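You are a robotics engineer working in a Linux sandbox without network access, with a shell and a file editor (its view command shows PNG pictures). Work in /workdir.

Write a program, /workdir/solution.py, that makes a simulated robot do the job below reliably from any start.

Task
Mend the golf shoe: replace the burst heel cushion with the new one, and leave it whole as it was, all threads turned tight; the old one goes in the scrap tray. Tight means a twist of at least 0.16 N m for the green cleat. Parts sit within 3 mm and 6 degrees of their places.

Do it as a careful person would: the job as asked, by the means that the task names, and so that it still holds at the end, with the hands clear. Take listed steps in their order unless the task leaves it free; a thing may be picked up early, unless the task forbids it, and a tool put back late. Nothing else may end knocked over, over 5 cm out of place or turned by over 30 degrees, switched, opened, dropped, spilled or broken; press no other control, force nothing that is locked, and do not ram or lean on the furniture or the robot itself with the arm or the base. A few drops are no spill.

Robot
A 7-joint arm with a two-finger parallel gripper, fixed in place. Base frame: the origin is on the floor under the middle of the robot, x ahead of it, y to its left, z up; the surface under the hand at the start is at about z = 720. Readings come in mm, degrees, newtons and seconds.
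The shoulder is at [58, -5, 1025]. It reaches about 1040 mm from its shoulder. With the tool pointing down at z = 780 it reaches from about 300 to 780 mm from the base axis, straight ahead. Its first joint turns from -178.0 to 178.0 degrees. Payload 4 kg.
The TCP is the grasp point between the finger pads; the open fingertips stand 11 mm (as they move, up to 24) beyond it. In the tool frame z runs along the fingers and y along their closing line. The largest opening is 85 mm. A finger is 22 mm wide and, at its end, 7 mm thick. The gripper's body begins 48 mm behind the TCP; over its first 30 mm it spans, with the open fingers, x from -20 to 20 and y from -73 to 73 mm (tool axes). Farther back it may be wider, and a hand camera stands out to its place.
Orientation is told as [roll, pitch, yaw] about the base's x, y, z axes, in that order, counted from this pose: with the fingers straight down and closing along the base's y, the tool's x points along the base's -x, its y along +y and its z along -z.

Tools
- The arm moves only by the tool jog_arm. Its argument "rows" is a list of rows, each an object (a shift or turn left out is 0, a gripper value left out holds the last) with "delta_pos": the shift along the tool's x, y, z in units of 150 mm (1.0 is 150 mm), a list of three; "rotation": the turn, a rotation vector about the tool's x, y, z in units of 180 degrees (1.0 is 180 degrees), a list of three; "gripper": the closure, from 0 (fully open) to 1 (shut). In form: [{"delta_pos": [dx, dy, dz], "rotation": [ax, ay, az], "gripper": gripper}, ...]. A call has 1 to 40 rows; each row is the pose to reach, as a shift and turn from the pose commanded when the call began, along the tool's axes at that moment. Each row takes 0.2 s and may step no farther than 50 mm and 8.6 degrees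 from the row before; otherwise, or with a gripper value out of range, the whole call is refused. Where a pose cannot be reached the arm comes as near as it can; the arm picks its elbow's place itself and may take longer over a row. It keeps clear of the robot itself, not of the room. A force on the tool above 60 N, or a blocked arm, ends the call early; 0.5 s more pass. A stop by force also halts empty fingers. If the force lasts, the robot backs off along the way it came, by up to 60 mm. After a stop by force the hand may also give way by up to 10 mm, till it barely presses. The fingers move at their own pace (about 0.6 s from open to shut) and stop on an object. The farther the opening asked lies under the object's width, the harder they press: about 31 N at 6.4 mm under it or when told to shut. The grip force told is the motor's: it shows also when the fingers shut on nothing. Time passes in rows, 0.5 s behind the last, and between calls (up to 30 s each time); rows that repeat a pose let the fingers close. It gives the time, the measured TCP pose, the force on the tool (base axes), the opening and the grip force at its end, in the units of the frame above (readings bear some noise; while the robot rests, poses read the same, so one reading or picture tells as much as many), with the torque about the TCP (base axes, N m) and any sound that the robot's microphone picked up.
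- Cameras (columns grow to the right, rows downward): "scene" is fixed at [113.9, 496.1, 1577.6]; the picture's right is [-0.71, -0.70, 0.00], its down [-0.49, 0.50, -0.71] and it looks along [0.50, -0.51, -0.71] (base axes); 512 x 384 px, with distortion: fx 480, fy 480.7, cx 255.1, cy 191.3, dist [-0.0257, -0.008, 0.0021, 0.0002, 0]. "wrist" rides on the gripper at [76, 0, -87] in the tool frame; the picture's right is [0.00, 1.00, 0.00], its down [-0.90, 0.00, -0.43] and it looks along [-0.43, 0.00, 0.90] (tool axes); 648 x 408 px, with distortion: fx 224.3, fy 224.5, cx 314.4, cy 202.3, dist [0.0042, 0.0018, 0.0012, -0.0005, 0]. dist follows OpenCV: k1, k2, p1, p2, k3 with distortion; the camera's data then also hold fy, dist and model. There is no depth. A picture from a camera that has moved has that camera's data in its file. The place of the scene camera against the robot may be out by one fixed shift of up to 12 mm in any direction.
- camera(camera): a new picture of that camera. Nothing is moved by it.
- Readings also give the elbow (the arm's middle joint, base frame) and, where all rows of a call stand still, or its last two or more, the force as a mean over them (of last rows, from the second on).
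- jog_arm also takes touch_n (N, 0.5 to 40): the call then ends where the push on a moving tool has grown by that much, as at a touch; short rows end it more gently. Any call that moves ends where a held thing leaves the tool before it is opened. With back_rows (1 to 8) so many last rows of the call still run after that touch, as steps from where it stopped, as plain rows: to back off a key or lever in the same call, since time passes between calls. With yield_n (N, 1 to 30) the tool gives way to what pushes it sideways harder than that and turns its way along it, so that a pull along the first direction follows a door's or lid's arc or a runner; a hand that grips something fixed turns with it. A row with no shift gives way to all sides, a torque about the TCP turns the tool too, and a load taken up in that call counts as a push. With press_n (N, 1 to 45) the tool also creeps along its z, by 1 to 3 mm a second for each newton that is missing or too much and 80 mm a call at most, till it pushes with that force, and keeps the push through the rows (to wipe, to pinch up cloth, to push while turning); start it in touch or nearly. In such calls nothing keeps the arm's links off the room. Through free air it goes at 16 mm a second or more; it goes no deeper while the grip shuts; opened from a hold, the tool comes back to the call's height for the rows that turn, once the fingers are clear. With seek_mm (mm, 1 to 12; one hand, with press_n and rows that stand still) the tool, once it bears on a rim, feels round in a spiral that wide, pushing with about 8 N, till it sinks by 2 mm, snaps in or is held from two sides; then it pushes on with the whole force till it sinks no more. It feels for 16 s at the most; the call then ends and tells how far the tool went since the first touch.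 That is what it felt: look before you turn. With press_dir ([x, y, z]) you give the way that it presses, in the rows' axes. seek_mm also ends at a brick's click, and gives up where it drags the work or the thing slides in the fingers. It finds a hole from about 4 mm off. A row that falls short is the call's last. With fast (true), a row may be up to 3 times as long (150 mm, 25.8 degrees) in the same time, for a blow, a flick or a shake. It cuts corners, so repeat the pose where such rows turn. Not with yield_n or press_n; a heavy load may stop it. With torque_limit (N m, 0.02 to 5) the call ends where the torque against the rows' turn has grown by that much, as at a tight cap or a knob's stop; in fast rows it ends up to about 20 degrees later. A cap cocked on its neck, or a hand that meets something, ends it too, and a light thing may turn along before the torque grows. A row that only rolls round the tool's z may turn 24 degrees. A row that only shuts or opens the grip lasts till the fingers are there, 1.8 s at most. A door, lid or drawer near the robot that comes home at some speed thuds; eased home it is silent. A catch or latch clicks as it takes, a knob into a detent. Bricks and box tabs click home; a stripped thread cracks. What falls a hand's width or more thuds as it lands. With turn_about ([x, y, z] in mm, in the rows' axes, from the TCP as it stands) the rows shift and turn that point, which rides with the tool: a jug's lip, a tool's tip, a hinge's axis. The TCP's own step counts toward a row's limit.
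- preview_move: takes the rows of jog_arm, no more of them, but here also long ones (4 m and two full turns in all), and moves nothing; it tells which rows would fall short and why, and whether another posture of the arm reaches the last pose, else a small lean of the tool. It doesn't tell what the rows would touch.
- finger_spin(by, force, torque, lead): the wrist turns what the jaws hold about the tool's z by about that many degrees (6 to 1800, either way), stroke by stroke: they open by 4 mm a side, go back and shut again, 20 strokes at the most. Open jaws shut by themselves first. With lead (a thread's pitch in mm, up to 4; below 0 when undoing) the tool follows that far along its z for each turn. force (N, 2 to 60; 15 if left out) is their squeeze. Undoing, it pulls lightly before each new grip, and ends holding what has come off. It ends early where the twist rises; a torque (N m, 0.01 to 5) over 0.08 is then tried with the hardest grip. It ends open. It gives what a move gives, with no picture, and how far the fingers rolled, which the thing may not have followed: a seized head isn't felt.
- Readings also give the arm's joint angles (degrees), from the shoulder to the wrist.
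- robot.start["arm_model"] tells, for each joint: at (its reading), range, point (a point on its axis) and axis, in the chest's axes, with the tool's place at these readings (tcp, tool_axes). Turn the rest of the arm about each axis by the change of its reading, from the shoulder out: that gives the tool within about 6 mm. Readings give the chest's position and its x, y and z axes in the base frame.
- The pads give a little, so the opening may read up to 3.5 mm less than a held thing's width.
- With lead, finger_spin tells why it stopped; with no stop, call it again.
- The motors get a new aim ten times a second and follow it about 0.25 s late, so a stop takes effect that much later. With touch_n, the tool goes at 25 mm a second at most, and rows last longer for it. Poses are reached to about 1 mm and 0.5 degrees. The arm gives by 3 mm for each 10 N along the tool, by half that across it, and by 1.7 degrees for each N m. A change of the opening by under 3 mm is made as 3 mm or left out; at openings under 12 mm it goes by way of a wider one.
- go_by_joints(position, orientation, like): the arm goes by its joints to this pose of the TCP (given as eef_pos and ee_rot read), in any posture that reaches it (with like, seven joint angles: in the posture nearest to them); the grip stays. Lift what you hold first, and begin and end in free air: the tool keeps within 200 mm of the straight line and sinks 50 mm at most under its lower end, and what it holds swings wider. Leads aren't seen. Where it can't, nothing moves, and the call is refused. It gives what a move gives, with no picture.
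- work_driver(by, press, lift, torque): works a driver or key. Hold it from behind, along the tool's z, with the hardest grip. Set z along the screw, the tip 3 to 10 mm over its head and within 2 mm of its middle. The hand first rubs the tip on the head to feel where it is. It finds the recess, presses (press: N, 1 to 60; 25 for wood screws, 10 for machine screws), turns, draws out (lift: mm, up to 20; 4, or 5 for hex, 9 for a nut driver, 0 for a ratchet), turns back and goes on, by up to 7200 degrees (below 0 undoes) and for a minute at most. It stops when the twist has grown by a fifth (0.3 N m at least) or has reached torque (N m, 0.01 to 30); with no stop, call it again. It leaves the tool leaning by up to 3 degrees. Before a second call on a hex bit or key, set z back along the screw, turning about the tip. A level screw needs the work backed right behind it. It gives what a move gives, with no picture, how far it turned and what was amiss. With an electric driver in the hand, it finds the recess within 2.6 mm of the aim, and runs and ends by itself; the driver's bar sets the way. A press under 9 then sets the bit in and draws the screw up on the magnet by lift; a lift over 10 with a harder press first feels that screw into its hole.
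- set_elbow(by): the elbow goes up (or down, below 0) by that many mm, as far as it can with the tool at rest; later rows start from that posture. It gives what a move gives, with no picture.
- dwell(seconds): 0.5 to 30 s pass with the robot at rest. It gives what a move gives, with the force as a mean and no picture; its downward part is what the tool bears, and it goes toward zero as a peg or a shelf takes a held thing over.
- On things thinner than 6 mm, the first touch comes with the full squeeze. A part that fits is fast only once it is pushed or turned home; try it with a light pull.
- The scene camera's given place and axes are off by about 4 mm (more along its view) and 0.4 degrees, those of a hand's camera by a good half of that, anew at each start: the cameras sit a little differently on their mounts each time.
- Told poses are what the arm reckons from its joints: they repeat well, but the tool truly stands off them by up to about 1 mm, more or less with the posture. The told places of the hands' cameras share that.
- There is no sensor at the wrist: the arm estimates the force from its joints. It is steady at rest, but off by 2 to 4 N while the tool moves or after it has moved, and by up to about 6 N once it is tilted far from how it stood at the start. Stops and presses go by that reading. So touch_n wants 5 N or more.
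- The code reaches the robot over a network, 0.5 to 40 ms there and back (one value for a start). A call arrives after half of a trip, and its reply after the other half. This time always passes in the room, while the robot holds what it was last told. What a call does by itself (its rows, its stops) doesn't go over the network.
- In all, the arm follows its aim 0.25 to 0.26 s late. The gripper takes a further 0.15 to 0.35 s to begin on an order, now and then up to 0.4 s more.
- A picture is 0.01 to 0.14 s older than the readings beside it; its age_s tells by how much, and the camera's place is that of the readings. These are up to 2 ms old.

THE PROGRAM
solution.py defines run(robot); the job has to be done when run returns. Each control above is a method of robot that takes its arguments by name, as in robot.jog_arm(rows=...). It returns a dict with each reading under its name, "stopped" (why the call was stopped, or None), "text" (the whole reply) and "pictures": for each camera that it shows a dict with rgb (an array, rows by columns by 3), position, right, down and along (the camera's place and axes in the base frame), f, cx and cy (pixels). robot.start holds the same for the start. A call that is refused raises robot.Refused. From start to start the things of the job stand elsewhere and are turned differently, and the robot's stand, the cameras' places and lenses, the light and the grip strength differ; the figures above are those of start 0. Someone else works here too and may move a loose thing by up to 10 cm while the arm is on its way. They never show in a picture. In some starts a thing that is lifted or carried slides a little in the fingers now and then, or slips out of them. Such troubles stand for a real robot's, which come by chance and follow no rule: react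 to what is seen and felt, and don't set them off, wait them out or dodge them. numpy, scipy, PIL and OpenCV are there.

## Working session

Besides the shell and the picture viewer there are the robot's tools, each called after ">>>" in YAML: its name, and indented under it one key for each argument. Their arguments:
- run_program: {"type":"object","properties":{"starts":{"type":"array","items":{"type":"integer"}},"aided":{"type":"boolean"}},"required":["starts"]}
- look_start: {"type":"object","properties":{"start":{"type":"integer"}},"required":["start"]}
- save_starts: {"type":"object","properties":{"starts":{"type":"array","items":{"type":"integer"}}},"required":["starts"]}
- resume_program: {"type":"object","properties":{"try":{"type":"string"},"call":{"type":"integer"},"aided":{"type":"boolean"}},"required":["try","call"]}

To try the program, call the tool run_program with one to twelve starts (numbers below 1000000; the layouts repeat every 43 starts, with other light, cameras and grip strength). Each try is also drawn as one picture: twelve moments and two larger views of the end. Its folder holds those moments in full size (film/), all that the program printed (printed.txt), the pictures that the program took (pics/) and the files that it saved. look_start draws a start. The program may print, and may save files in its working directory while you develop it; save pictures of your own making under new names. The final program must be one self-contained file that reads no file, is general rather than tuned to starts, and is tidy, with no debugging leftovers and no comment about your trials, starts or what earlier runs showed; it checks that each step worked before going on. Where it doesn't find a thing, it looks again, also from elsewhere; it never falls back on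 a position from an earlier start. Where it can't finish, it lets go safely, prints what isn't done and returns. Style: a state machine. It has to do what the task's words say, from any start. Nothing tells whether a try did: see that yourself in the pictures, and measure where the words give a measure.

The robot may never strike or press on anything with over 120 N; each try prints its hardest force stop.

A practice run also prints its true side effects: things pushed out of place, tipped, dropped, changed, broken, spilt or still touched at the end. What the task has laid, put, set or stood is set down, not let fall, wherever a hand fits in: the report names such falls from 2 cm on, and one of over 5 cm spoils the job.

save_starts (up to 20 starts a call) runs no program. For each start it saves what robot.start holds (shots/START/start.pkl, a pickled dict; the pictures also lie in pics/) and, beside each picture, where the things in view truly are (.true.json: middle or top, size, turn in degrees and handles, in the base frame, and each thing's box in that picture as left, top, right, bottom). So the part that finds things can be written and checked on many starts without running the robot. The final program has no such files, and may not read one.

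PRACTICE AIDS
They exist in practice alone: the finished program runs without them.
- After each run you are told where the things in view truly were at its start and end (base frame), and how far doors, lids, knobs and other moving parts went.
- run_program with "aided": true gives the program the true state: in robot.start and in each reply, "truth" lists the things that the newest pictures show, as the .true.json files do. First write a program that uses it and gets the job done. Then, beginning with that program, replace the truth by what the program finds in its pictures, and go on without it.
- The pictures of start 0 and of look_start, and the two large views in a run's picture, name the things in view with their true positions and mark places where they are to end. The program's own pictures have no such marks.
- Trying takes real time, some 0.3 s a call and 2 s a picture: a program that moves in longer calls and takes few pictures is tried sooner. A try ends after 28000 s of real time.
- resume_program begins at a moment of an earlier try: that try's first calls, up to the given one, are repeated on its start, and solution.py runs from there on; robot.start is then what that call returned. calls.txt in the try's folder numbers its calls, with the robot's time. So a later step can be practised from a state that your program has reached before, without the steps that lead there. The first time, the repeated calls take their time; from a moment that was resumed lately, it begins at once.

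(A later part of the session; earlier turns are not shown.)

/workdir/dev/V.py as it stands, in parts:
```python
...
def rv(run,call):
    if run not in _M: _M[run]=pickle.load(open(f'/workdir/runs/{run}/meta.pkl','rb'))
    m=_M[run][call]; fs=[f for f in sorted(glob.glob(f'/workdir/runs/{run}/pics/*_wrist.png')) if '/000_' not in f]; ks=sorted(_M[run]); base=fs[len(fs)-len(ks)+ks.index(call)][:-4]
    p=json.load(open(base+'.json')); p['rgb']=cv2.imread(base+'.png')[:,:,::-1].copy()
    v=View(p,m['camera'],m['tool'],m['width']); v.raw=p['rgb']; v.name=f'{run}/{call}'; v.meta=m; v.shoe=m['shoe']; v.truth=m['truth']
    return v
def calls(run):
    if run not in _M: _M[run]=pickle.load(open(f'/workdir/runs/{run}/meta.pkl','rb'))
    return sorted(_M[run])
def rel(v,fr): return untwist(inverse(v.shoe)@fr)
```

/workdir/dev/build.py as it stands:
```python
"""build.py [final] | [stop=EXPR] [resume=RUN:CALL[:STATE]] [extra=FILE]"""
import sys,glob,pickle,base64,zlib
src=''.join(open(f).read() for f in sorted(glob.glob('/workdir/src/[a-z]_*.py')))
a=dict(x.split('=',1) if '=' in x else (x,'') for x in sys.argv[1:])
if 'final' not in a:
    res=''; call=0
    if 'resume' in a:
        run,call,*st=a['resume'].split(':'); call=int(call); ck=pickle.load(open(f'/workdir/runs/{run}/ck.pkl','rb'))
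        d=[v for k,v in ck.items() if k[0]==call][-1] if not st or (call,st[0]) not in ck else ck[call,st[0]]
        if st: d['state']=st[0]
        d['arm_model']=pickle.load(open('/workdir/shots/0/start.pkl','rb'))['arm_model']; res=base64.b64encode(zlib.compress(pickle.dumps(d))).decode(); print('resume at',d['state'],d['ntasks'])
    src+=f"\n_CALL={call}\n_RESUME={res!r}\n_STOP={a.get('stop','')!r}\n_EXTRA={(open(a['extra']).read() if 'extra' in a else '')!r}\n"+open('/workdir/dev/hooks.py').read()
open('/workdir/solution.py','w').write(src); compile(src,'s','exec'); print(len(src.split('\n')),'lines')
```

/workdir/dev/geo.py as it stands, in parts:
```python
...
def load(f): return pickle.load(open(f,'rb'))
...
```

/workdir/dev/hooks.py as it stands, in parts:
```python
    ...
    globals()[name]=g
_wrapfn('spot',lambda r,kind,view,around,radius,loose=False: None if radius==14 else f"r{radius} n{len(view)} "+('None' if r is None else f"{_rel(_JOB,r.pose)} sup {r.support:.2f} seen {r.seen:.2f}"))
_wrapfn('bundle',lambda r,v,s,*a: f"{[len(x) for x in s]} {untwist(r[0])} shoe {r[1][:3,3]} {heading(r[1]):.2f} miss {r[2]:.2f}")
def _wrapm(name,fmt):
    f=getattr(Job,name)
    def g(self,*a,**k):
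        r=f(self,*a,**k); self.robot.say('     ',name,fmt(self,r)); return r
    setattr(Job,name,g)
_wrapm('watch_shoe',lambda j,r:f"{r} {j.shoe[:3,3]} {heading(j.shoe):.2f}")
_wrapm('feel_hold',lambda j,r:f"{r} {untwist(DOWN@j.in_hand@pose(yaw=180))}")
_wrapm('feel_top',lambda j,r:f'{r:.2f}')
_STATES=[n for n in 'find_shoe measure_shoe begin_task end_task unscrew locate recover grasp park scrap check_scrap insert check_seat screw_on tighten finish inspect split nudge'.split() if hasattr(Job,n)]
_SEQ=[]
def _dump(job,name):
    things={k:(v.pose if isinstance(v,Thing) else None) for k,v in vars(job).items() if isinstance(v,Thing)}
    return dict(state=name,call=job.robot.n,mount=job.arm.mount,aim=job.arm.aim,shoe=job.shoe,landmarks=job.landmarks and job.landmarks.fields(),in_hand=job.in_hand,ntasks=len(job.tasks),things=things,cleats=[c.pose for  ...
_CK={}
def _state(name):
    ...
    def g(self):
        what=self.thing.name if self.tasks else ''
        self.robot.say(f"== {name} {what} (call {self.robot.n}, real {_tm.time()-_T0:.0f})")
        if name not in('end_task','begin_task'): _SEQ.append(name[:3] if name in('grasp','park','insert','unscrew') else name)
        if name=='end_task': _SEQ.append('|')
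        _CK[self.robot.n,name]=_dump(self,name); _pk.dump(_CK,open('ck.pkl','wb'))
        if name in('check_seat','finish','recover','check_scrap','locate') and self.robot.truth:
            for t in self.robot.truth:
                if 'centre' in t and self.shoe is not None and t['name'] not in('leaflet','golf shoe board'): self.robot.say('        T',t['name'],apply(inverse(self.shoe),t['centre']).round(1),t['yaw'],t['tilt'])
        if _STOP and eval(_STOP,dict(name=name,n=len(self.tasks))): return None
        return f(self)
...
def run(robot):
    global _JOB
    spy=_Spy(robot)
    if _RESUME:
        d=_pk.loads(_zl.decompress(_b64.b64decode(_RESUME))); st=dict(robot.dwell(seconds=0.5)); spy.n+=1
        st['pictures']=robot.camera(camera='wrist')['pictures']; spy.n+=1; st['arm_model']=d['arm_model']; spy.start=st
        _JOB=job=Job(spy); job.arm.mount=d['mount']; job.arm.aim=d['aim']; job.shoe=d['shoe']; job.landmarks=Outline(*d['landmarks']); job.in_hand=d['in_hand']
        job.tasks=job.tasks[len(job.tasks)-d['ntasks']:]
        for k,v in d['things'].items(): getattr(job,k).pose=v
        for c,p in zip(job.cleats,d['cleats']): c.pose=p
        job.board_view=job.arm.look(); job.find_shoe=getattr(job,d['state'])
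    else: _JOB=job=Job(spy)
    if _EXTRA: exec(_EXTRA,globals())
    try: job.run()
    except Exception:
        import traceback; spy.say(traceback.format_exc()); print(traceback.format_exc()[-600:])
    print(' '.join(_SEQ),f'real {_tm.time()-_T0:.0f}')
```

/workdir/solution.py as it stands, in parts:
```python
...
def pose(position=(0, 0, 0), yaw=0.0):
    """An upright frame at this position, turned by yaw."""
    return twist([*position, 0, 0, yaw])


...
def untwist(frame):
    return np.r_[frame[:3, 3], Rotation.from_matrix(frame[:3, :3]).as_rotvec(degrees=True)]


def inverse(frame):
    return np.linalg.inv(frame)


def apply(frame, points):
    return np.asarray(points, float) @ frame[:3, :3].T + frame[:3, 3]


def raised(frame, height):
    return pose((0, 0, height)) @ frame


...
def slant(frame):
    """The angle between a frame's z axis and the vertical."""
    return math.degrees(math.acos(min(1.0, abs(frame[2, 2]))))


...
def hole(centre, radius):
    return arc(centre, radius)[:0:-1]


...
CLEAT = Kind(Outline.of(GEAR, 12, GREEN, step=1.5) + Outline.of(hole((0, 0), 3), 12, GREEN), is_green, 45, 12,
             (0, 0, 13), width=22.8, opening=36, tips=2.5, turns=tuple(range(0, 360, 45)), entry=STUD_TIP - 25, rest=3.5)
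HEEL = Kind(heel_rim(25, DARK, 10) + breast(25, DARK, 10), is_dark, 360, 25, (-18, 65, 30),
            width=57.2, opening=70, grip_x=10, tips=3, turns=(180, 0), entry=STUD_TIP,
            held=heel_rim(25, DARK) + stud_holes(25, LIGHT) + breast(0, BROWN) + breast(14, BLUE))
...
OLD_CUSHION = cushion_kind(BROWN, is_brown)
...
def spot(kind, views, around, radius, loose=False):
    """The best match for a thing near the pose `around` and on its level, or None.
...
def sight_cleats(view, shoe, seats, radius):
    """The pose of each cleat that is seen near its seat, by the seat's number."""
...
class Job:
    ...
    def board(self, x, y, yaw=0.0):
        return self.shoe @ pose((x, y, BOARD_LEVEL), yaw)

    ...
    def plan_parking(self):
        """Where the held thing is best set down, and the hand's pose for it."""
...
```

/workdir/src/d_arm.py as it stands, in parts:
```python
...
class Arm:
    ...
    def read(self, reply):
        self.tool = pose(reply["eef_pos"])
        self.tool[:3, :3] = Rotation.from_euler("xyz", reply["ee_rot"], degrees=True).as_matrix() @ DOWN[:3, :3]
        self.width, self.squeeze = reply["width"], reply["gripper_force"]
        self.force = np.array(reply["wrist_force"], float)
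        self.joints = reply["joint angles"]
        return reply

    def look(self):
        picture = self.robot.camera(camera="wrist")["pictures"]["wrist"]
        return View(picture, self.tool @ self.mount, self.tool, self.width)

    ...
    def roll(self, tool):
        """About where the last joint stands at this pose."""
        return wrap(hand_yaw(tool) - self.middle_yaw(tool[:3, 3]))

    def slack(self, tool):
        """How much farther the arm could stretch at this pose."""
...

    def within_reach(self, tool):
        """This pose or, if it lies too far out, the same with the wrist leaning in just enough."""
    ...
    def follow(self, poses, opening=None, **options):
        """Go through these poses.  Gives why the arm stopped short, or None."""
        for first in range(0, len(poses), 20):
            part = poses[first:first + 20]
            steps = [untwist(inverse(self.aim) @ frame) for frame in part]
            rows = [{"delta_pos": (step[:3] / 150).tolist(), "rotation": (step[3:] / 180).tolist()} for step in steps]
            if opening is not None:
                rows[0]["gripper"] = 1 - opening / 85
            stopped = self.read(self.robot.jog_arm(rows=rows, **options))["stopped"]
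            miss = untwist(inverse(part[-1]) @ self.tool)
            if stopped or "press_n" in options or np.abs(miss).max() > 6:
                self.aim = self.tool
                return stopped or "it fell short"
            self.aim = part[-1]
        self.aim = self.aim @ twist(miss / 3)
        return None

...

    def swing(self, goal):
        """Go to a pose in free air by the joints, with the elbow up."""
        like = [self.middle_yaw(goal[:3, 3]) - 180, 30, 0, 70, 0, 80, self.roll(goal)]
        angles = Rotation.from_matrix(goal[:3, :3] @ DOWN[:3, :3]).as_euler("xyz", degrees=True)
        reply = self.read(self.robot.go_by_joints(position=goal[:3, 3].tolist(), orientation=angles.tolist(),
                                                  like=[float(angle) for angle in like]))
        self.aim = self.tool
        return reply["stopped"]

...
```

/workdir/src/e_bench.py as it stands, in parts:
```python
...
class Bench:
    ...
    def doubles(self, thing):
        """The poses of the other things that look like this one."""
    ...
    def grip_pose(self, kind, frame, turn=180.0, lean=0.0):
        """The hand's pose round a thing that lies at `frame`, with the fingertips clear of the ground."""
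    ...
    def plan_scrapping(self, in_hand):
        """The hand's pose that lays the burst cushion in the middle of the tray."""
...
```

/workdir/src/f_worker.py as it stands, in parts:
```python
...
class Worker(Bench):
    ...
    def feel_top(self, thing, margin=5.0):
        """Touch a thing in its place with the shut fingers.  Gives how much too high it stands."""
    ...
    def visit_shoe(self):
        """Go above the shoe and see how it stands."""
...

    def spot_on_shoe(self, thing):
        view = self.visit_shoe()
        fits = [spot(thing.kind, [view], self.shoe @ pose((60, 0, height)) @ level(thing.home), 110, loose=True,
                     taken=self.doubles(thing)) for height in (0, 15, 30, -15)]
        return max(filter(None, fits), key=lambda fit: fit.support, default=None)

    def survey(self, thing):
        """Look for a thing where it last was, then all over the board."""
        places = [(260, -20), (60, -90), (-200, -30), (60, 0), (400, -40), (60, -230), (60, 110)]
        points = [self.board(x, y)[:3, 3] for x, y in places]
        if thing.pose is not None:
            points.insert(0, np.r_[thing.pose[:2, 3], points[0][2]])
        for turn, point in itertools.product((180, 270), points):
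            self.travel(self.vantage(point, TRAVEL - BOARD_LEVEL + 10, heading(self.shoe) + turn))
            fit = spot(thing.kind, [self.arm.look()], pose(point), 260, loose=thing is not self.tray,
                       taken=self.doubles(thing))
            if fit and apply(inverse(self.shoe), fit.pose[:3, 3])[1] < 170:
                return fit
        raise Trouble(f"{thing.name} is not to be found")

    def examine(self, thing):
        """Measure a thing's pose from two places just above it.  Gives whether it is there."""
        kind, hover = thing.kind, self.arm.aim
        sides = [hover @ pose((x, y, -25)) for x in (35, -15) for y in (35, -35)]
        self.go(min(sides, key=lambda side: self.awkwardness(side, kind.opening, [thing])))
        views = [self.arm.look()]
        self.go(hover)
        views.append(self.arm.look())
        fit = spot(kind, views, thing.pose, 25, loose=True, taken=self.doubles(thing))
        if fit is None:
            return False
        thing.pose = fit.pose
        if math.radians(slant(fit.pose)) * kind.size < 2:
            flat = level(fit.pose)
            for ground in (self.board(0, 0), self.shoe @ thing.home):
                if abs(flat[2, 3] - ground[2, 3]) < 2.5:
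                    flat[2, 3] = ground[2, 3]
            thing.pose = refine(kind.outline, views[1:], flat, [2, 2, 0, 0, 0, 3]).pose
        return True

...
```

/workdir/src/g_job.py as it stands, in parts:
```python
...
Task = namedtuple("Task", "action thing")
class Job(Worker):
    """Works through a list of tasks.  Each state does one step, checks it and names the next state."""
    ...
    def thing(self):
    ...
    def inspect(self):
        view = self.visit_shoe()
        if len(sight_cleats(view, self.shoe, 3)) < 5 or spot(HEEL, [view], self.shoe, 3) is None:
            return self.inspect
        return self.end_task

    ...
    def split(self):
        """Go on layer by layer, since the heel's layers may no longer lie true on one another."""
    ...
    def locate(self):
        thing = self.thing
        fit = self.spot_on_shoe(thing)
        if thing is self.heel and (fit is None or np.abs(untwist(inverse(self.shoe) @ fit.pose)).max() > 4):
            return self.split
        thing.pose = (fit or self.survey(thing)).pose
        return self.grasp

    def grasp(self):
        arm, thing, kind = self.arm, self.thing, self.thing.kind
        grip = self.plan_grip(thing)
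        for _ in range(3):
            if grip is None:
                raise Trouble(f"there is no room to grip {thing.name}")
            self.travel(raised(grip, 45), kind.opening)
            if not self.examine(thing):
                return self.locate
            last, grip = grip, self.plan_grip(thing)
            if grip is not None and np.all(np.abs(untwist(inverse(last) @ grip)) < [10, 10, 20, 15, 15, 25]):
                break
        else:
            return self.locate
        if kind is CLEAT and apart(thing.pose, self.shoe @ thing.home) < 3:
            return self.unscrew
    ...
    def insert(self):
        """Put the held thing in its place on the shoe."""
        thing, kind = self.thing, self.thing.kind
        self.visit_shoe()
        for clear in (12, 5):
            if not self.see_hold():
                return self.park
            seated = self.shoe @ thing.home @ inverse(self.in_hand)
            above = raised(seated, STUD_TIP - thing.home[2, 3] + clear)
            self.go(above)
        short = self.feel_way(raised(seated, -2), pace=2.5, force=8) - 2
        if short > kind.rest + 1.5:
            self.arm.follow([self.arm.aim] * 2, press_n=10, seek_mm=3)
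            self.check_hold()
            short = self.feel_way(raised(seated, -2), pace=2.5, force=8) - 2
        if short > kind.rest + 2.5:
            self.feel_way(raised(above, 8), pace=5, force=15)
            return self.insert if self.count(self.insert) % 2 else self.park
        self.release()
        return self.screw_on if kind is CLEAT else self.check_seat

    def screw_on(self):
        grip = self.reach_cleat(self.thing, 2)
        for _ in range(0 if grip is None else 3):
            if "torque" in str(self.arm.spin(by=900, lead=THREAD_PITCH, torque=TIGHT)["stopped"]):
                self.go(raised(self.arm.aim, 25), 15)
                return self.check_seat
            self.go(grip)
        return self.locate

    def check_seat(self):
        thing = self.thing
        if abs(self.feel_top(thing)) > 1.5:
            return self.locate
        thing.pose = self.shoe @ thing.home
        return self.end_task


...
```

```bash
''','''    for number, position in enumerate(CLEAT_SEATS):
        seat = shoe @ pose(position)
''')
open(p,'w').write(s)
E
grep -h "feel_top" runs/016_*/log.txt | awk '{print $2}' | sort -n | tr '\n' ' '; grep -c . runs/016_start5/log.txt; dev/lg.sh 016_start5 17 32 200;  dev/lg.sh 016_start5 170 192 260
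```

```text
-3.87 -3.51 -1.10 -0.80 -0.70 -0.70 -0.50 -0.50 -0.50 -0.40 -0.40 -0.40 -0.40 -0.30 -0.30 -0.30 -0.30 -0.20 -0.20 -0.20 -0.20 -0.20 -0.20 -0.20 -0.20 -0.10 -0.10 -0.10 -0.10 -0.10 -0.10 -0.10 0.00 0.00 0.00 0.00 0.10 0.10 0.10 0.17 0.20 0.20 0.34 1.66 2.07 2.27 2.71 2.73 474
17 picture
 watch_shoe True [631.66 14.6 859.45] -90.02
== unscrew the rear heel cleat (call 17, real 47)
18 23s jog 2 [631.9 46.3 932.9] [-0.1 -0.1 90.1] F [-1.2 -0.8 -0.6] w 35.9 0.1 -77 
19 25s jog 5 {'touch_n': 6.0} [631.9 46.1 911.5] [-0.1 -0.1 90.1] F [-1.3 -0.2 1.2] w 35.9 0.1 -76 
20 picture
 spot r4 n1 [-32.36 0.22 23.49 -0.22 -0.19 5.36] sup 0.99 seen 1.00
21 87s fin 0 {'by': -1800, 'lead': -1.25, 'torque': 0.6} [631.9 46. 913.8] [0.3 0.6 9.4] F [-1.9 0.1 0.] w 34.8 0.0 166 fingers rolled: -820.0 strokes: 5
22 121s fin 0 {'by': -1800, 'lead': -1.25, 'torque': 0.6} [631.9 45.5 919.7] [0. 0.5 9.4] F [-2.8 -0.5 0.5] w 22.9 42.9 165 it has come off its thread and is still held fingers rolled: -360.0 strokes:
23 122s jog 5 [632.4 46.2 945.5] [0.1 0.5 9.4] F [-1.2 1. -0.1] w 22.9 42.6 166 
== park the rear heel cleat (call 23, real 356)
24 123s jog 1 [631.5 45.6 964.9] [0. 0.6 9.4] F [-1.3 0.7 0.] w 22.9 42.8 167 
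25 picture
 feel_hold True [0.07 -0.04 -27. -0.06 0.06 -0.]
26 128s jog 20 [555. 57.1 965.1] [0. 0.3 -154.7] F [-0.9 0. 0.1] w 22.9 42.3 17 
27 131s jog 14 [501.3 63.9 965.2] [0.1 -0.1 90.2] F [-0.8 1.3 2.3] w 22.9 42.6 -89 
28 133s jog 6 [501.4 63.9 784.6] [0.2 -0.1 90.3] F [-2. 0. 0.9] w 22.9 42.4 -82 
29 133s jog 1 [501.9 64.8 765.7] [0.1 0. 89.8] F [-2.6 -0.7 1.8] w 22.9 43.1 -81 
30 135s jog 7 {'touch_n': 6.0} [501. 64.8 756.5] [0.2 0. 89.8] F [-1.9 0.4 0.9] w 22.9 43.0 -81 row 6: TOUCH
31 136s jog 1 [501.5 63.9 756.5] [0.2 0. 89.8] F [-1.8 0.4 -0.5] w 35.9 0.1 -81 
32 137s jog 3 [501.2 64.6 801.8] [0.1 0. 89.8] F [-0.1 -0.6 -0.4] w 35.9 0.1 -83 
== end_task the rear heel cleat (call 32, real 387)
== begin_task the front heel cleat (call 32, real 387)
170 398s jog 3 [502.7 16.1 797.9] [0.2 0.1 95.] F [-1.6 -0.2 -0.5] w 23.1 43.4 -72 
== insert the front heel cleat (call 170, real 1007)
171 400s jog 5 [502. 15.3 964.8] [0.1 0.1 94.9] F [-1.9 0.7 0.6] w 23.1 42.8 -78 
172 401s jog 4 [631.7 -35.6 963.8] [0. 0. 90.] F [-0.9 0.6 0.4] w 23.1 42.4 -77 
173 402s jog 1 [631.2 -35.2 964.7] [-0.1 0.1 90.] F [-1.7 1.1 0.8] w 23.1 42.8 -77 
174 picture
 watch_shoe True [631.66 14.74 859.45] -90.04
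175 picture
 feel_hold True [0.26 0.04 -26.79 -0.21 -0.01 0.]
176 403s jog 1 [631.7 -16.5 931.2] [0.2 -0.1 90.] F [-0.6 0.2 -0.2] w 23.1 43.1 -78 
177 picture
 feel_hold True [0.31 0.07 -26.82 -0.22 -0.02 -0.]
178 404s jog 1 [632.2 -16.2 925.] [0.1 -0.1 90.] F [-0.9 -0.2 -0.4] w 23.1 42.7 -78 
179 406s jog 7 {'touch_n': 8} [631.7 -15.3 913.] [0.3 0. 89.9] F [-0.4 -1.7 1.6] w 23.1 42.8 -78 row 7: TOUCH
180 407s jog 1 [631.8 -16. 913.] [0.3 0. 89.9] F [-1.3 -1.8 1.] w 35.9 0.1 -78 
181 408s jog 3 [632.1 -16.5 957.4] [0.3 0. 89.9] F [-1.2 1.3 -1.4] w 35.9 0.1 -79 
== screw_on the front heel cleat (call 181, real 1028)
182 409s jog 1 [631.6 -17. 935.6] [-0.3 0.1 89.9] F [-2.1 -0.9 0.7] w 35.9 0.0 -78 
183 411s jog 5 {'touch_n': 6.0} [631.1 -16.1 912.7] [-0.2 0.2 89.9] F [-0.7 -1.5 1.8] w 35.9 0.0 -78 
184 picture
 spot r4 n1 [29.62 0.13 26.62 -0.16 0.42 3.37] sup 0.98 seen 1.00
185 470s fin 0 {'by': 900, 'lead': 1.25, 'torque': 0.28} [632.3 -16.5 913.] [0.3 0.1 -10.6] F [-0.3 0.3 0.9] w 34.8 0.0 -167 fingers rolled: 820.0 strokes: 6
186 473s jog 13 [630.7 -15.6 913.4] [0. 0.2 90.2] F [0.3 -0.2 0.4] w 34.8 0.1 -78 
187 511s fin 0 {'by': 900, 'lead': 1.25, 'torque': 0.28} [632.1 -16.3 912.5] [-0.1 0. 162.7] F [-1.8 -0.1 1.6] w 34.8 0.1 -14 the twist at the wrist rose to the torque asked for fingers rolled: 281.0 strokes: 5
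188 512s jog 2 [631.6 -16.4 937.4] [-0.1 0. 162.7] F [-2.7 0. 0.4] w 34.8 0.1 -14 
== check_seat the front heel cleat (call 188, real 1278)
 T new cushion [-0.3 1.3 4.6] 90.0 0
 T orange heel wedge [-1.3 2.3 8.6] -90.0 0
 T grey shank plate [20.7 2.4 21.6] -90.0 0
 T black heel tread [-1.3 2.3 22.6] -90.0 0
 T green cleat [-50.2 -128.7 -123.4] 90.0 0
 T green cleat [30.7 1.4 32.6] 54.0 0
 T burst heel cushion [-236.3 26.2 -117.5] -90.0 0
189 514s jog 9 [631.8 -16. 951.5] [-0.2 0.2 89.9] F [-0.4 -0.5 0.4] w 0.0 34.4 -79 
190 515s jog 2 [631.6 -16.4 928.] [-0.2 0.1 90.] F [-1.4 -0.7 -1.] w 0.0 34.9 -79 
191 516s jog 6 {'touch_n': 6.0} [631.7 -16.5 921.1] [0.1 -0.2 90.] F [-1.7 0.4 1.9] w 0.0 34.8 -78 row 6: TOUCH
192 517s jog 1 [631.7 -16.4 951.6] [-0.1 0.2 90.] F [-3.1 0.5 0.9] w 0.0 35.2 -79 
 feel_top -0.20
== end_task the front heel cleat (call 192, real 1286)
== begin_task the rear heel cleat (call 192, real 1286)
== grasp the rear heel cleat (call 192, real 1286)
```

```bash
cd /workdir; python3 - <<'E'
p='src/f_worker.py'; s=open(p).read()
a=s.index('    def spot_on_shoe'); b=s.index('    def survey')
s=s[:a]+'''    def survey_shoe(self, thing):
        """Look for a thing anywhere on top of the shoe."""
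        view = self.visit_shoe()
        fits = [spot(thing.kind, [view], self.shoe @ pose((60, 0, height)), 110, True, self.doubles(thing))
                for height in range(-5, 56, 15)]
        return max(filter(None, fits), key=lambda fit: fit.support, default=None)

    def sees_heel_seated(self, view):
        fit = spot(HEEL, [view], self.shoe, 3)
        return fit is not None and np.abs(untwist(inverse(self.shoe) @ fit.pose)).max() < 3

'''+s[b:]
s=s.replace('def survey(self','def survey_board(self')
s=s.replace('''            fit = spot(thing.kind, [self.arm.look()], pose(point), 260, loose=thing is not self.tray,
                       taken=self.doubles(thing))''','''            fit = spot(thing.kind, [self.arm.look()], pose(point), 260, thing is not self.tray, self.doubles(thing))''')
s=s.replace("25, loose=True, taken=self.doubles(thing))","25, True, self.doubles(thing))")
open(p,'w').write(s)
p='src/g_job.py'; s=open(p).read()
s=s.replace('self.survey(','self.survey_board(')
a=s.index('        fit = self.spot_on_shoe(thing)'); b=s.index('    def grasp')
s=s[:a]+'''        if thing is not self.heel:
            thing.pose = (self.survey_shoe(thing) or self.survey_board(thing)).pose
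        elif self.sees_heel_seated(self.visit_shoe()):
            thing.pose = self.shoe @ thing.home
        else:
            return self.split
        return self.grasp

'''+s[b:]
s=s.replace("or spot(HEEL, [view], self.shoe, 3) is None:","or not self.sees_heel_seated(view):")
s=s.replace("if abs(self.feel_top(thing)) > 1.5:","if not -2 < self.feel_top(thing) < 1:")
s=s.replace('''        for _ in range(0 if grip is None else 3):
''','''        if grip is None:
            return self.locate
        for _ in range(3):
''')
open(p,'w').write(s)
p='src/d_arm.py'; s=open(p).read()
s=s.replace('''            if stopped or "press_n" in options or np.abs(miss).max() > 6:''','''            if stopped or np.abs(miss).max() > 6:''')
s=s.replace('''    def swing(self''','''    def seek(self):
        """Press lightly along the fingers and feel round for a hole."""
        self.read(self.robot.jog_arm(rows=[{"delta_pos": [0, 0, 0]}] * 2, press_n=10, seek_mm=3))
        self.aim = self.tool

    def swing(self''')
open(p,'w').write(s)
p='src/g_job.py'; s=open(p).read()
s=s.replace("self.arm.follow([self.arm.aim] * 2, press_n=10, seek_mm=3)","self.arm.seek()")
open(p,'w').write(s)

p='dev/hooks.py'; s=open(p).read()
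s=s.replace("lambda r,kind,view,around,radius,loose=False: None if radius==14 else","lambda r,kind,view,around,radius,loose=False,taken=(): None if radius==14 or radius in(110,3) and r is None or radius==3 and kind is CLEAT else")
s=s.replace("_wrapm('feel_hold'","_wrapm('see_hold'")
s=s.replace("finish inspect split nudge'","inspect split drag lift back_off deliver'")
s=s.replace("""    things={k:(v.pose if isinstance(v,Thing) else None) for k,v in vars(job).items() if isinstance(v,Thing)}
""","")
s=s.replace("ntasks=len(job.tasks),things=things,cleats=[c.pose for c in job.cleats])","ntasks=len(job.tasks),tasks=[(a,job.things.index(t)) for a,t in job.tasks],poses=[t.pose for t in job.things],held=job.held is not None)")
s=s.replace("""        job.tasks=job.tasks[len(job.tasks)-d['ntasks']:]
        for k,v in d['things'].items(): getattr(job,k).pose=v
        for c,p in zip(job.cleats,d['cleats']): c.pose=p
""","""        job.tasks=[Task(a,job.things[i]) for a,i in d['tasks']]; job.held=job.thing if d['held'] else None
        for c,p in zip(job.things,d['poses']): c.pose=p
""")
s=s.replace("if name not in('end_task','begin_task'): _SEQ.append(name[:3] if name in('grasp','park','insert','unscrew') else name)","if name not in('end_task','begin_task','lift','deliver','check_seat','measure_shoe'): _SEQ.append(name[:3] if name in('grasp','park','insert','unscrew','locate','screw_on') else name)")
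s=s.replace("if name in('check_seat','finish','recover','check_scrap','locate')","if name in('inspect','locate','split','drag')")
open(p,'w').write(s)
E
python3 dev/build.py; python3 -m pyflakes solution.py 2>/dev/null | head; cat > /tmp/s4.py <<'E'
exec(open('dev/V.py').read())
import time
# offline checks of the planners and of the new looks on old pictures
for run in ['016_start17','016_start2','016_start36','016_start5','016_start24']:
    s=int(run.split('start')[1])
    class R: start=pickle.load(open(f'shots/{s}/start.pkl','rb')); Refused=KeyError
    job=Job(R); cs=calls(run); vs=[rv(run,c) for c in cs]
    vv=[v for v in vs if v.shoe is not None and abs(apply(inverse(v.shoe),v.tool[:3,3])-[50,0,105]).max()<4 and v.width>80]
    v=vv[2]; job.shoe=v.shoe; job.board_view=v; job.arm.aim=v.tool
    print(run,'seated',job.sees_heel_seated(v),[job.sees_heel_seated(w) for w in vv],[len(sight_cleats(w,w.shoe,3)) for w in vv])
    for t in job.cleats: t.pose=job.shoe@t.home
    t0=time.time()
    for t in (*job.cleats,job.heel,*job.layers[::-1][:2]):
        ih=inverse(job.grip_pose(t.kind,pose()))
        t.pose=job.plan_parking(t,ih); print('   ',t.name,rel(v,t.pose).round(0),'%.1f'%(time.time()-t0))
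    job.tray.pose=job.board(-235,25); tool=job.plan_scrapping(inverse(job.grip_pose(OLD_CUSHION,pose()))); print('    scrap',slant(tool),job.arm.slack(tool),job.arm.roll(tool),'top slant',slant(job.arm.within_reach(raised(tool,200))),'%.1f'%(time.time()-t0))
E
python3 /tmp/s4.py
```

```text
1391 lines
016_start17 seated True [np.True_, np.True_, np.True_, False] [5, 4, 3, 3]
    the rear heel cleat [-220. -130. -131.    0.    0.    0.] 0.1
    the front heel cleat [  44. -130. -131.    0.    0.    0.] 0.1
    the heel's three layers [ 128. -130. -131.    0.    0.    0.] 0.3
    the heel tread [-136. -130. -131.    0.    0.    0.] 0.4
    the shank plate [ 344. -130. -131.    0.    0.    0.] 0.6
    scrap 20.000000000000032 26.690368145763614 -7.977619163921872 top slant 23.17311245741936 0.8
016_start2 seated True [np.True_, np.True_, np.True_, False] [5, 4, 3, 3]
    the rear heel cleat [-220. -130. -131.   -0.   -0.    0.] 0.0
    the front heel cleat [  44. -130. -131.   -0.   -0.    0.] 0.1
    the heel's three layers [ 128. -130. -131.   -0.   -0.    0.] 0.2
    the heel tread [-268.  -70. -131.   -0.   -0.    0.] 0.4
    the shank plate [ -76. -130. -131.   -0.   -0.    0.] 0.5
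    scrap 9.999999999999975 20.640817679040765 -31.867609000825183 top slant 14.300501981317405 0.7
016_start36 seated True [np.True_, np.True_, np.True_, False, np.True_, np.True_, np.True_] [5, 4, 3, 3, 5, 5, 5]
    the rear heel cleat [-232. -130. -131.   -0.   -0.  180.] 0.1
    the front heel cleat [  44. -130. -131.    0.   -0.    0.] 0.1
    the heel's three layers [ 128. -130. -131.    0.   -0.    0.] 0.2
    the heel tread [-136. -130. -131.    0.   -0.    0.] 0.4
    the shank plate [ 344. -130. -131.    0.   -0.    0.] 0.5
    scrap 20.000000000000068 20.09423185319156 -27.949542508884292 top slant 24.34001739770574 0.7
016_start5 seated True [np.True_, np.True_, np.True_, False, np.True_, np.True_, np.True_] [5, 4, 3, 3, 5, 5, 5]
    the rear heel cleat [-220. -130. -131.    0.    0.   -0.] 0.0
    the front heel cleat [  44. -130. -131.    0.    0.   -0.] 0.1
    the heel's three layers [ 128. -130. -131.    0.    0.   -0.] 0.2
    the heel tread [-268.  -70. -131.    0.    0.   -0.] 0.4
    the shank plate [ -76. -130. -131.    0.    0.   -0.] 0.5
    scrap 0.0 86.40083327411423 -112.73843774275282 top slant 0.0 0.6
016_start24 seated True [np.True_, np.True_, np.True_, False, np.True_, np.True_, np.True_] [5, 4, 3, 3, 5, 5, 5]
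    the rear heel cleat [-232. -130. -131.   -0.   -0.   -0.] 0.0
    the front heel cleat [  44. -130. -131.   -0.   -0.   -0.] 0.1
    the heel's three layers [ 128. -130. -131.   -0.   -0.   -0.] 0.2
    the heel tread [-280.  -70. -131.   -0.   -0.   -0.] 0.4
    the shank plate [ -76. -130. -131.   -0.   -0.   -0.] 0.5
    scrap 0.0 77.08966456717724 -98.83725123827254 top slant 0.0 0.6
```

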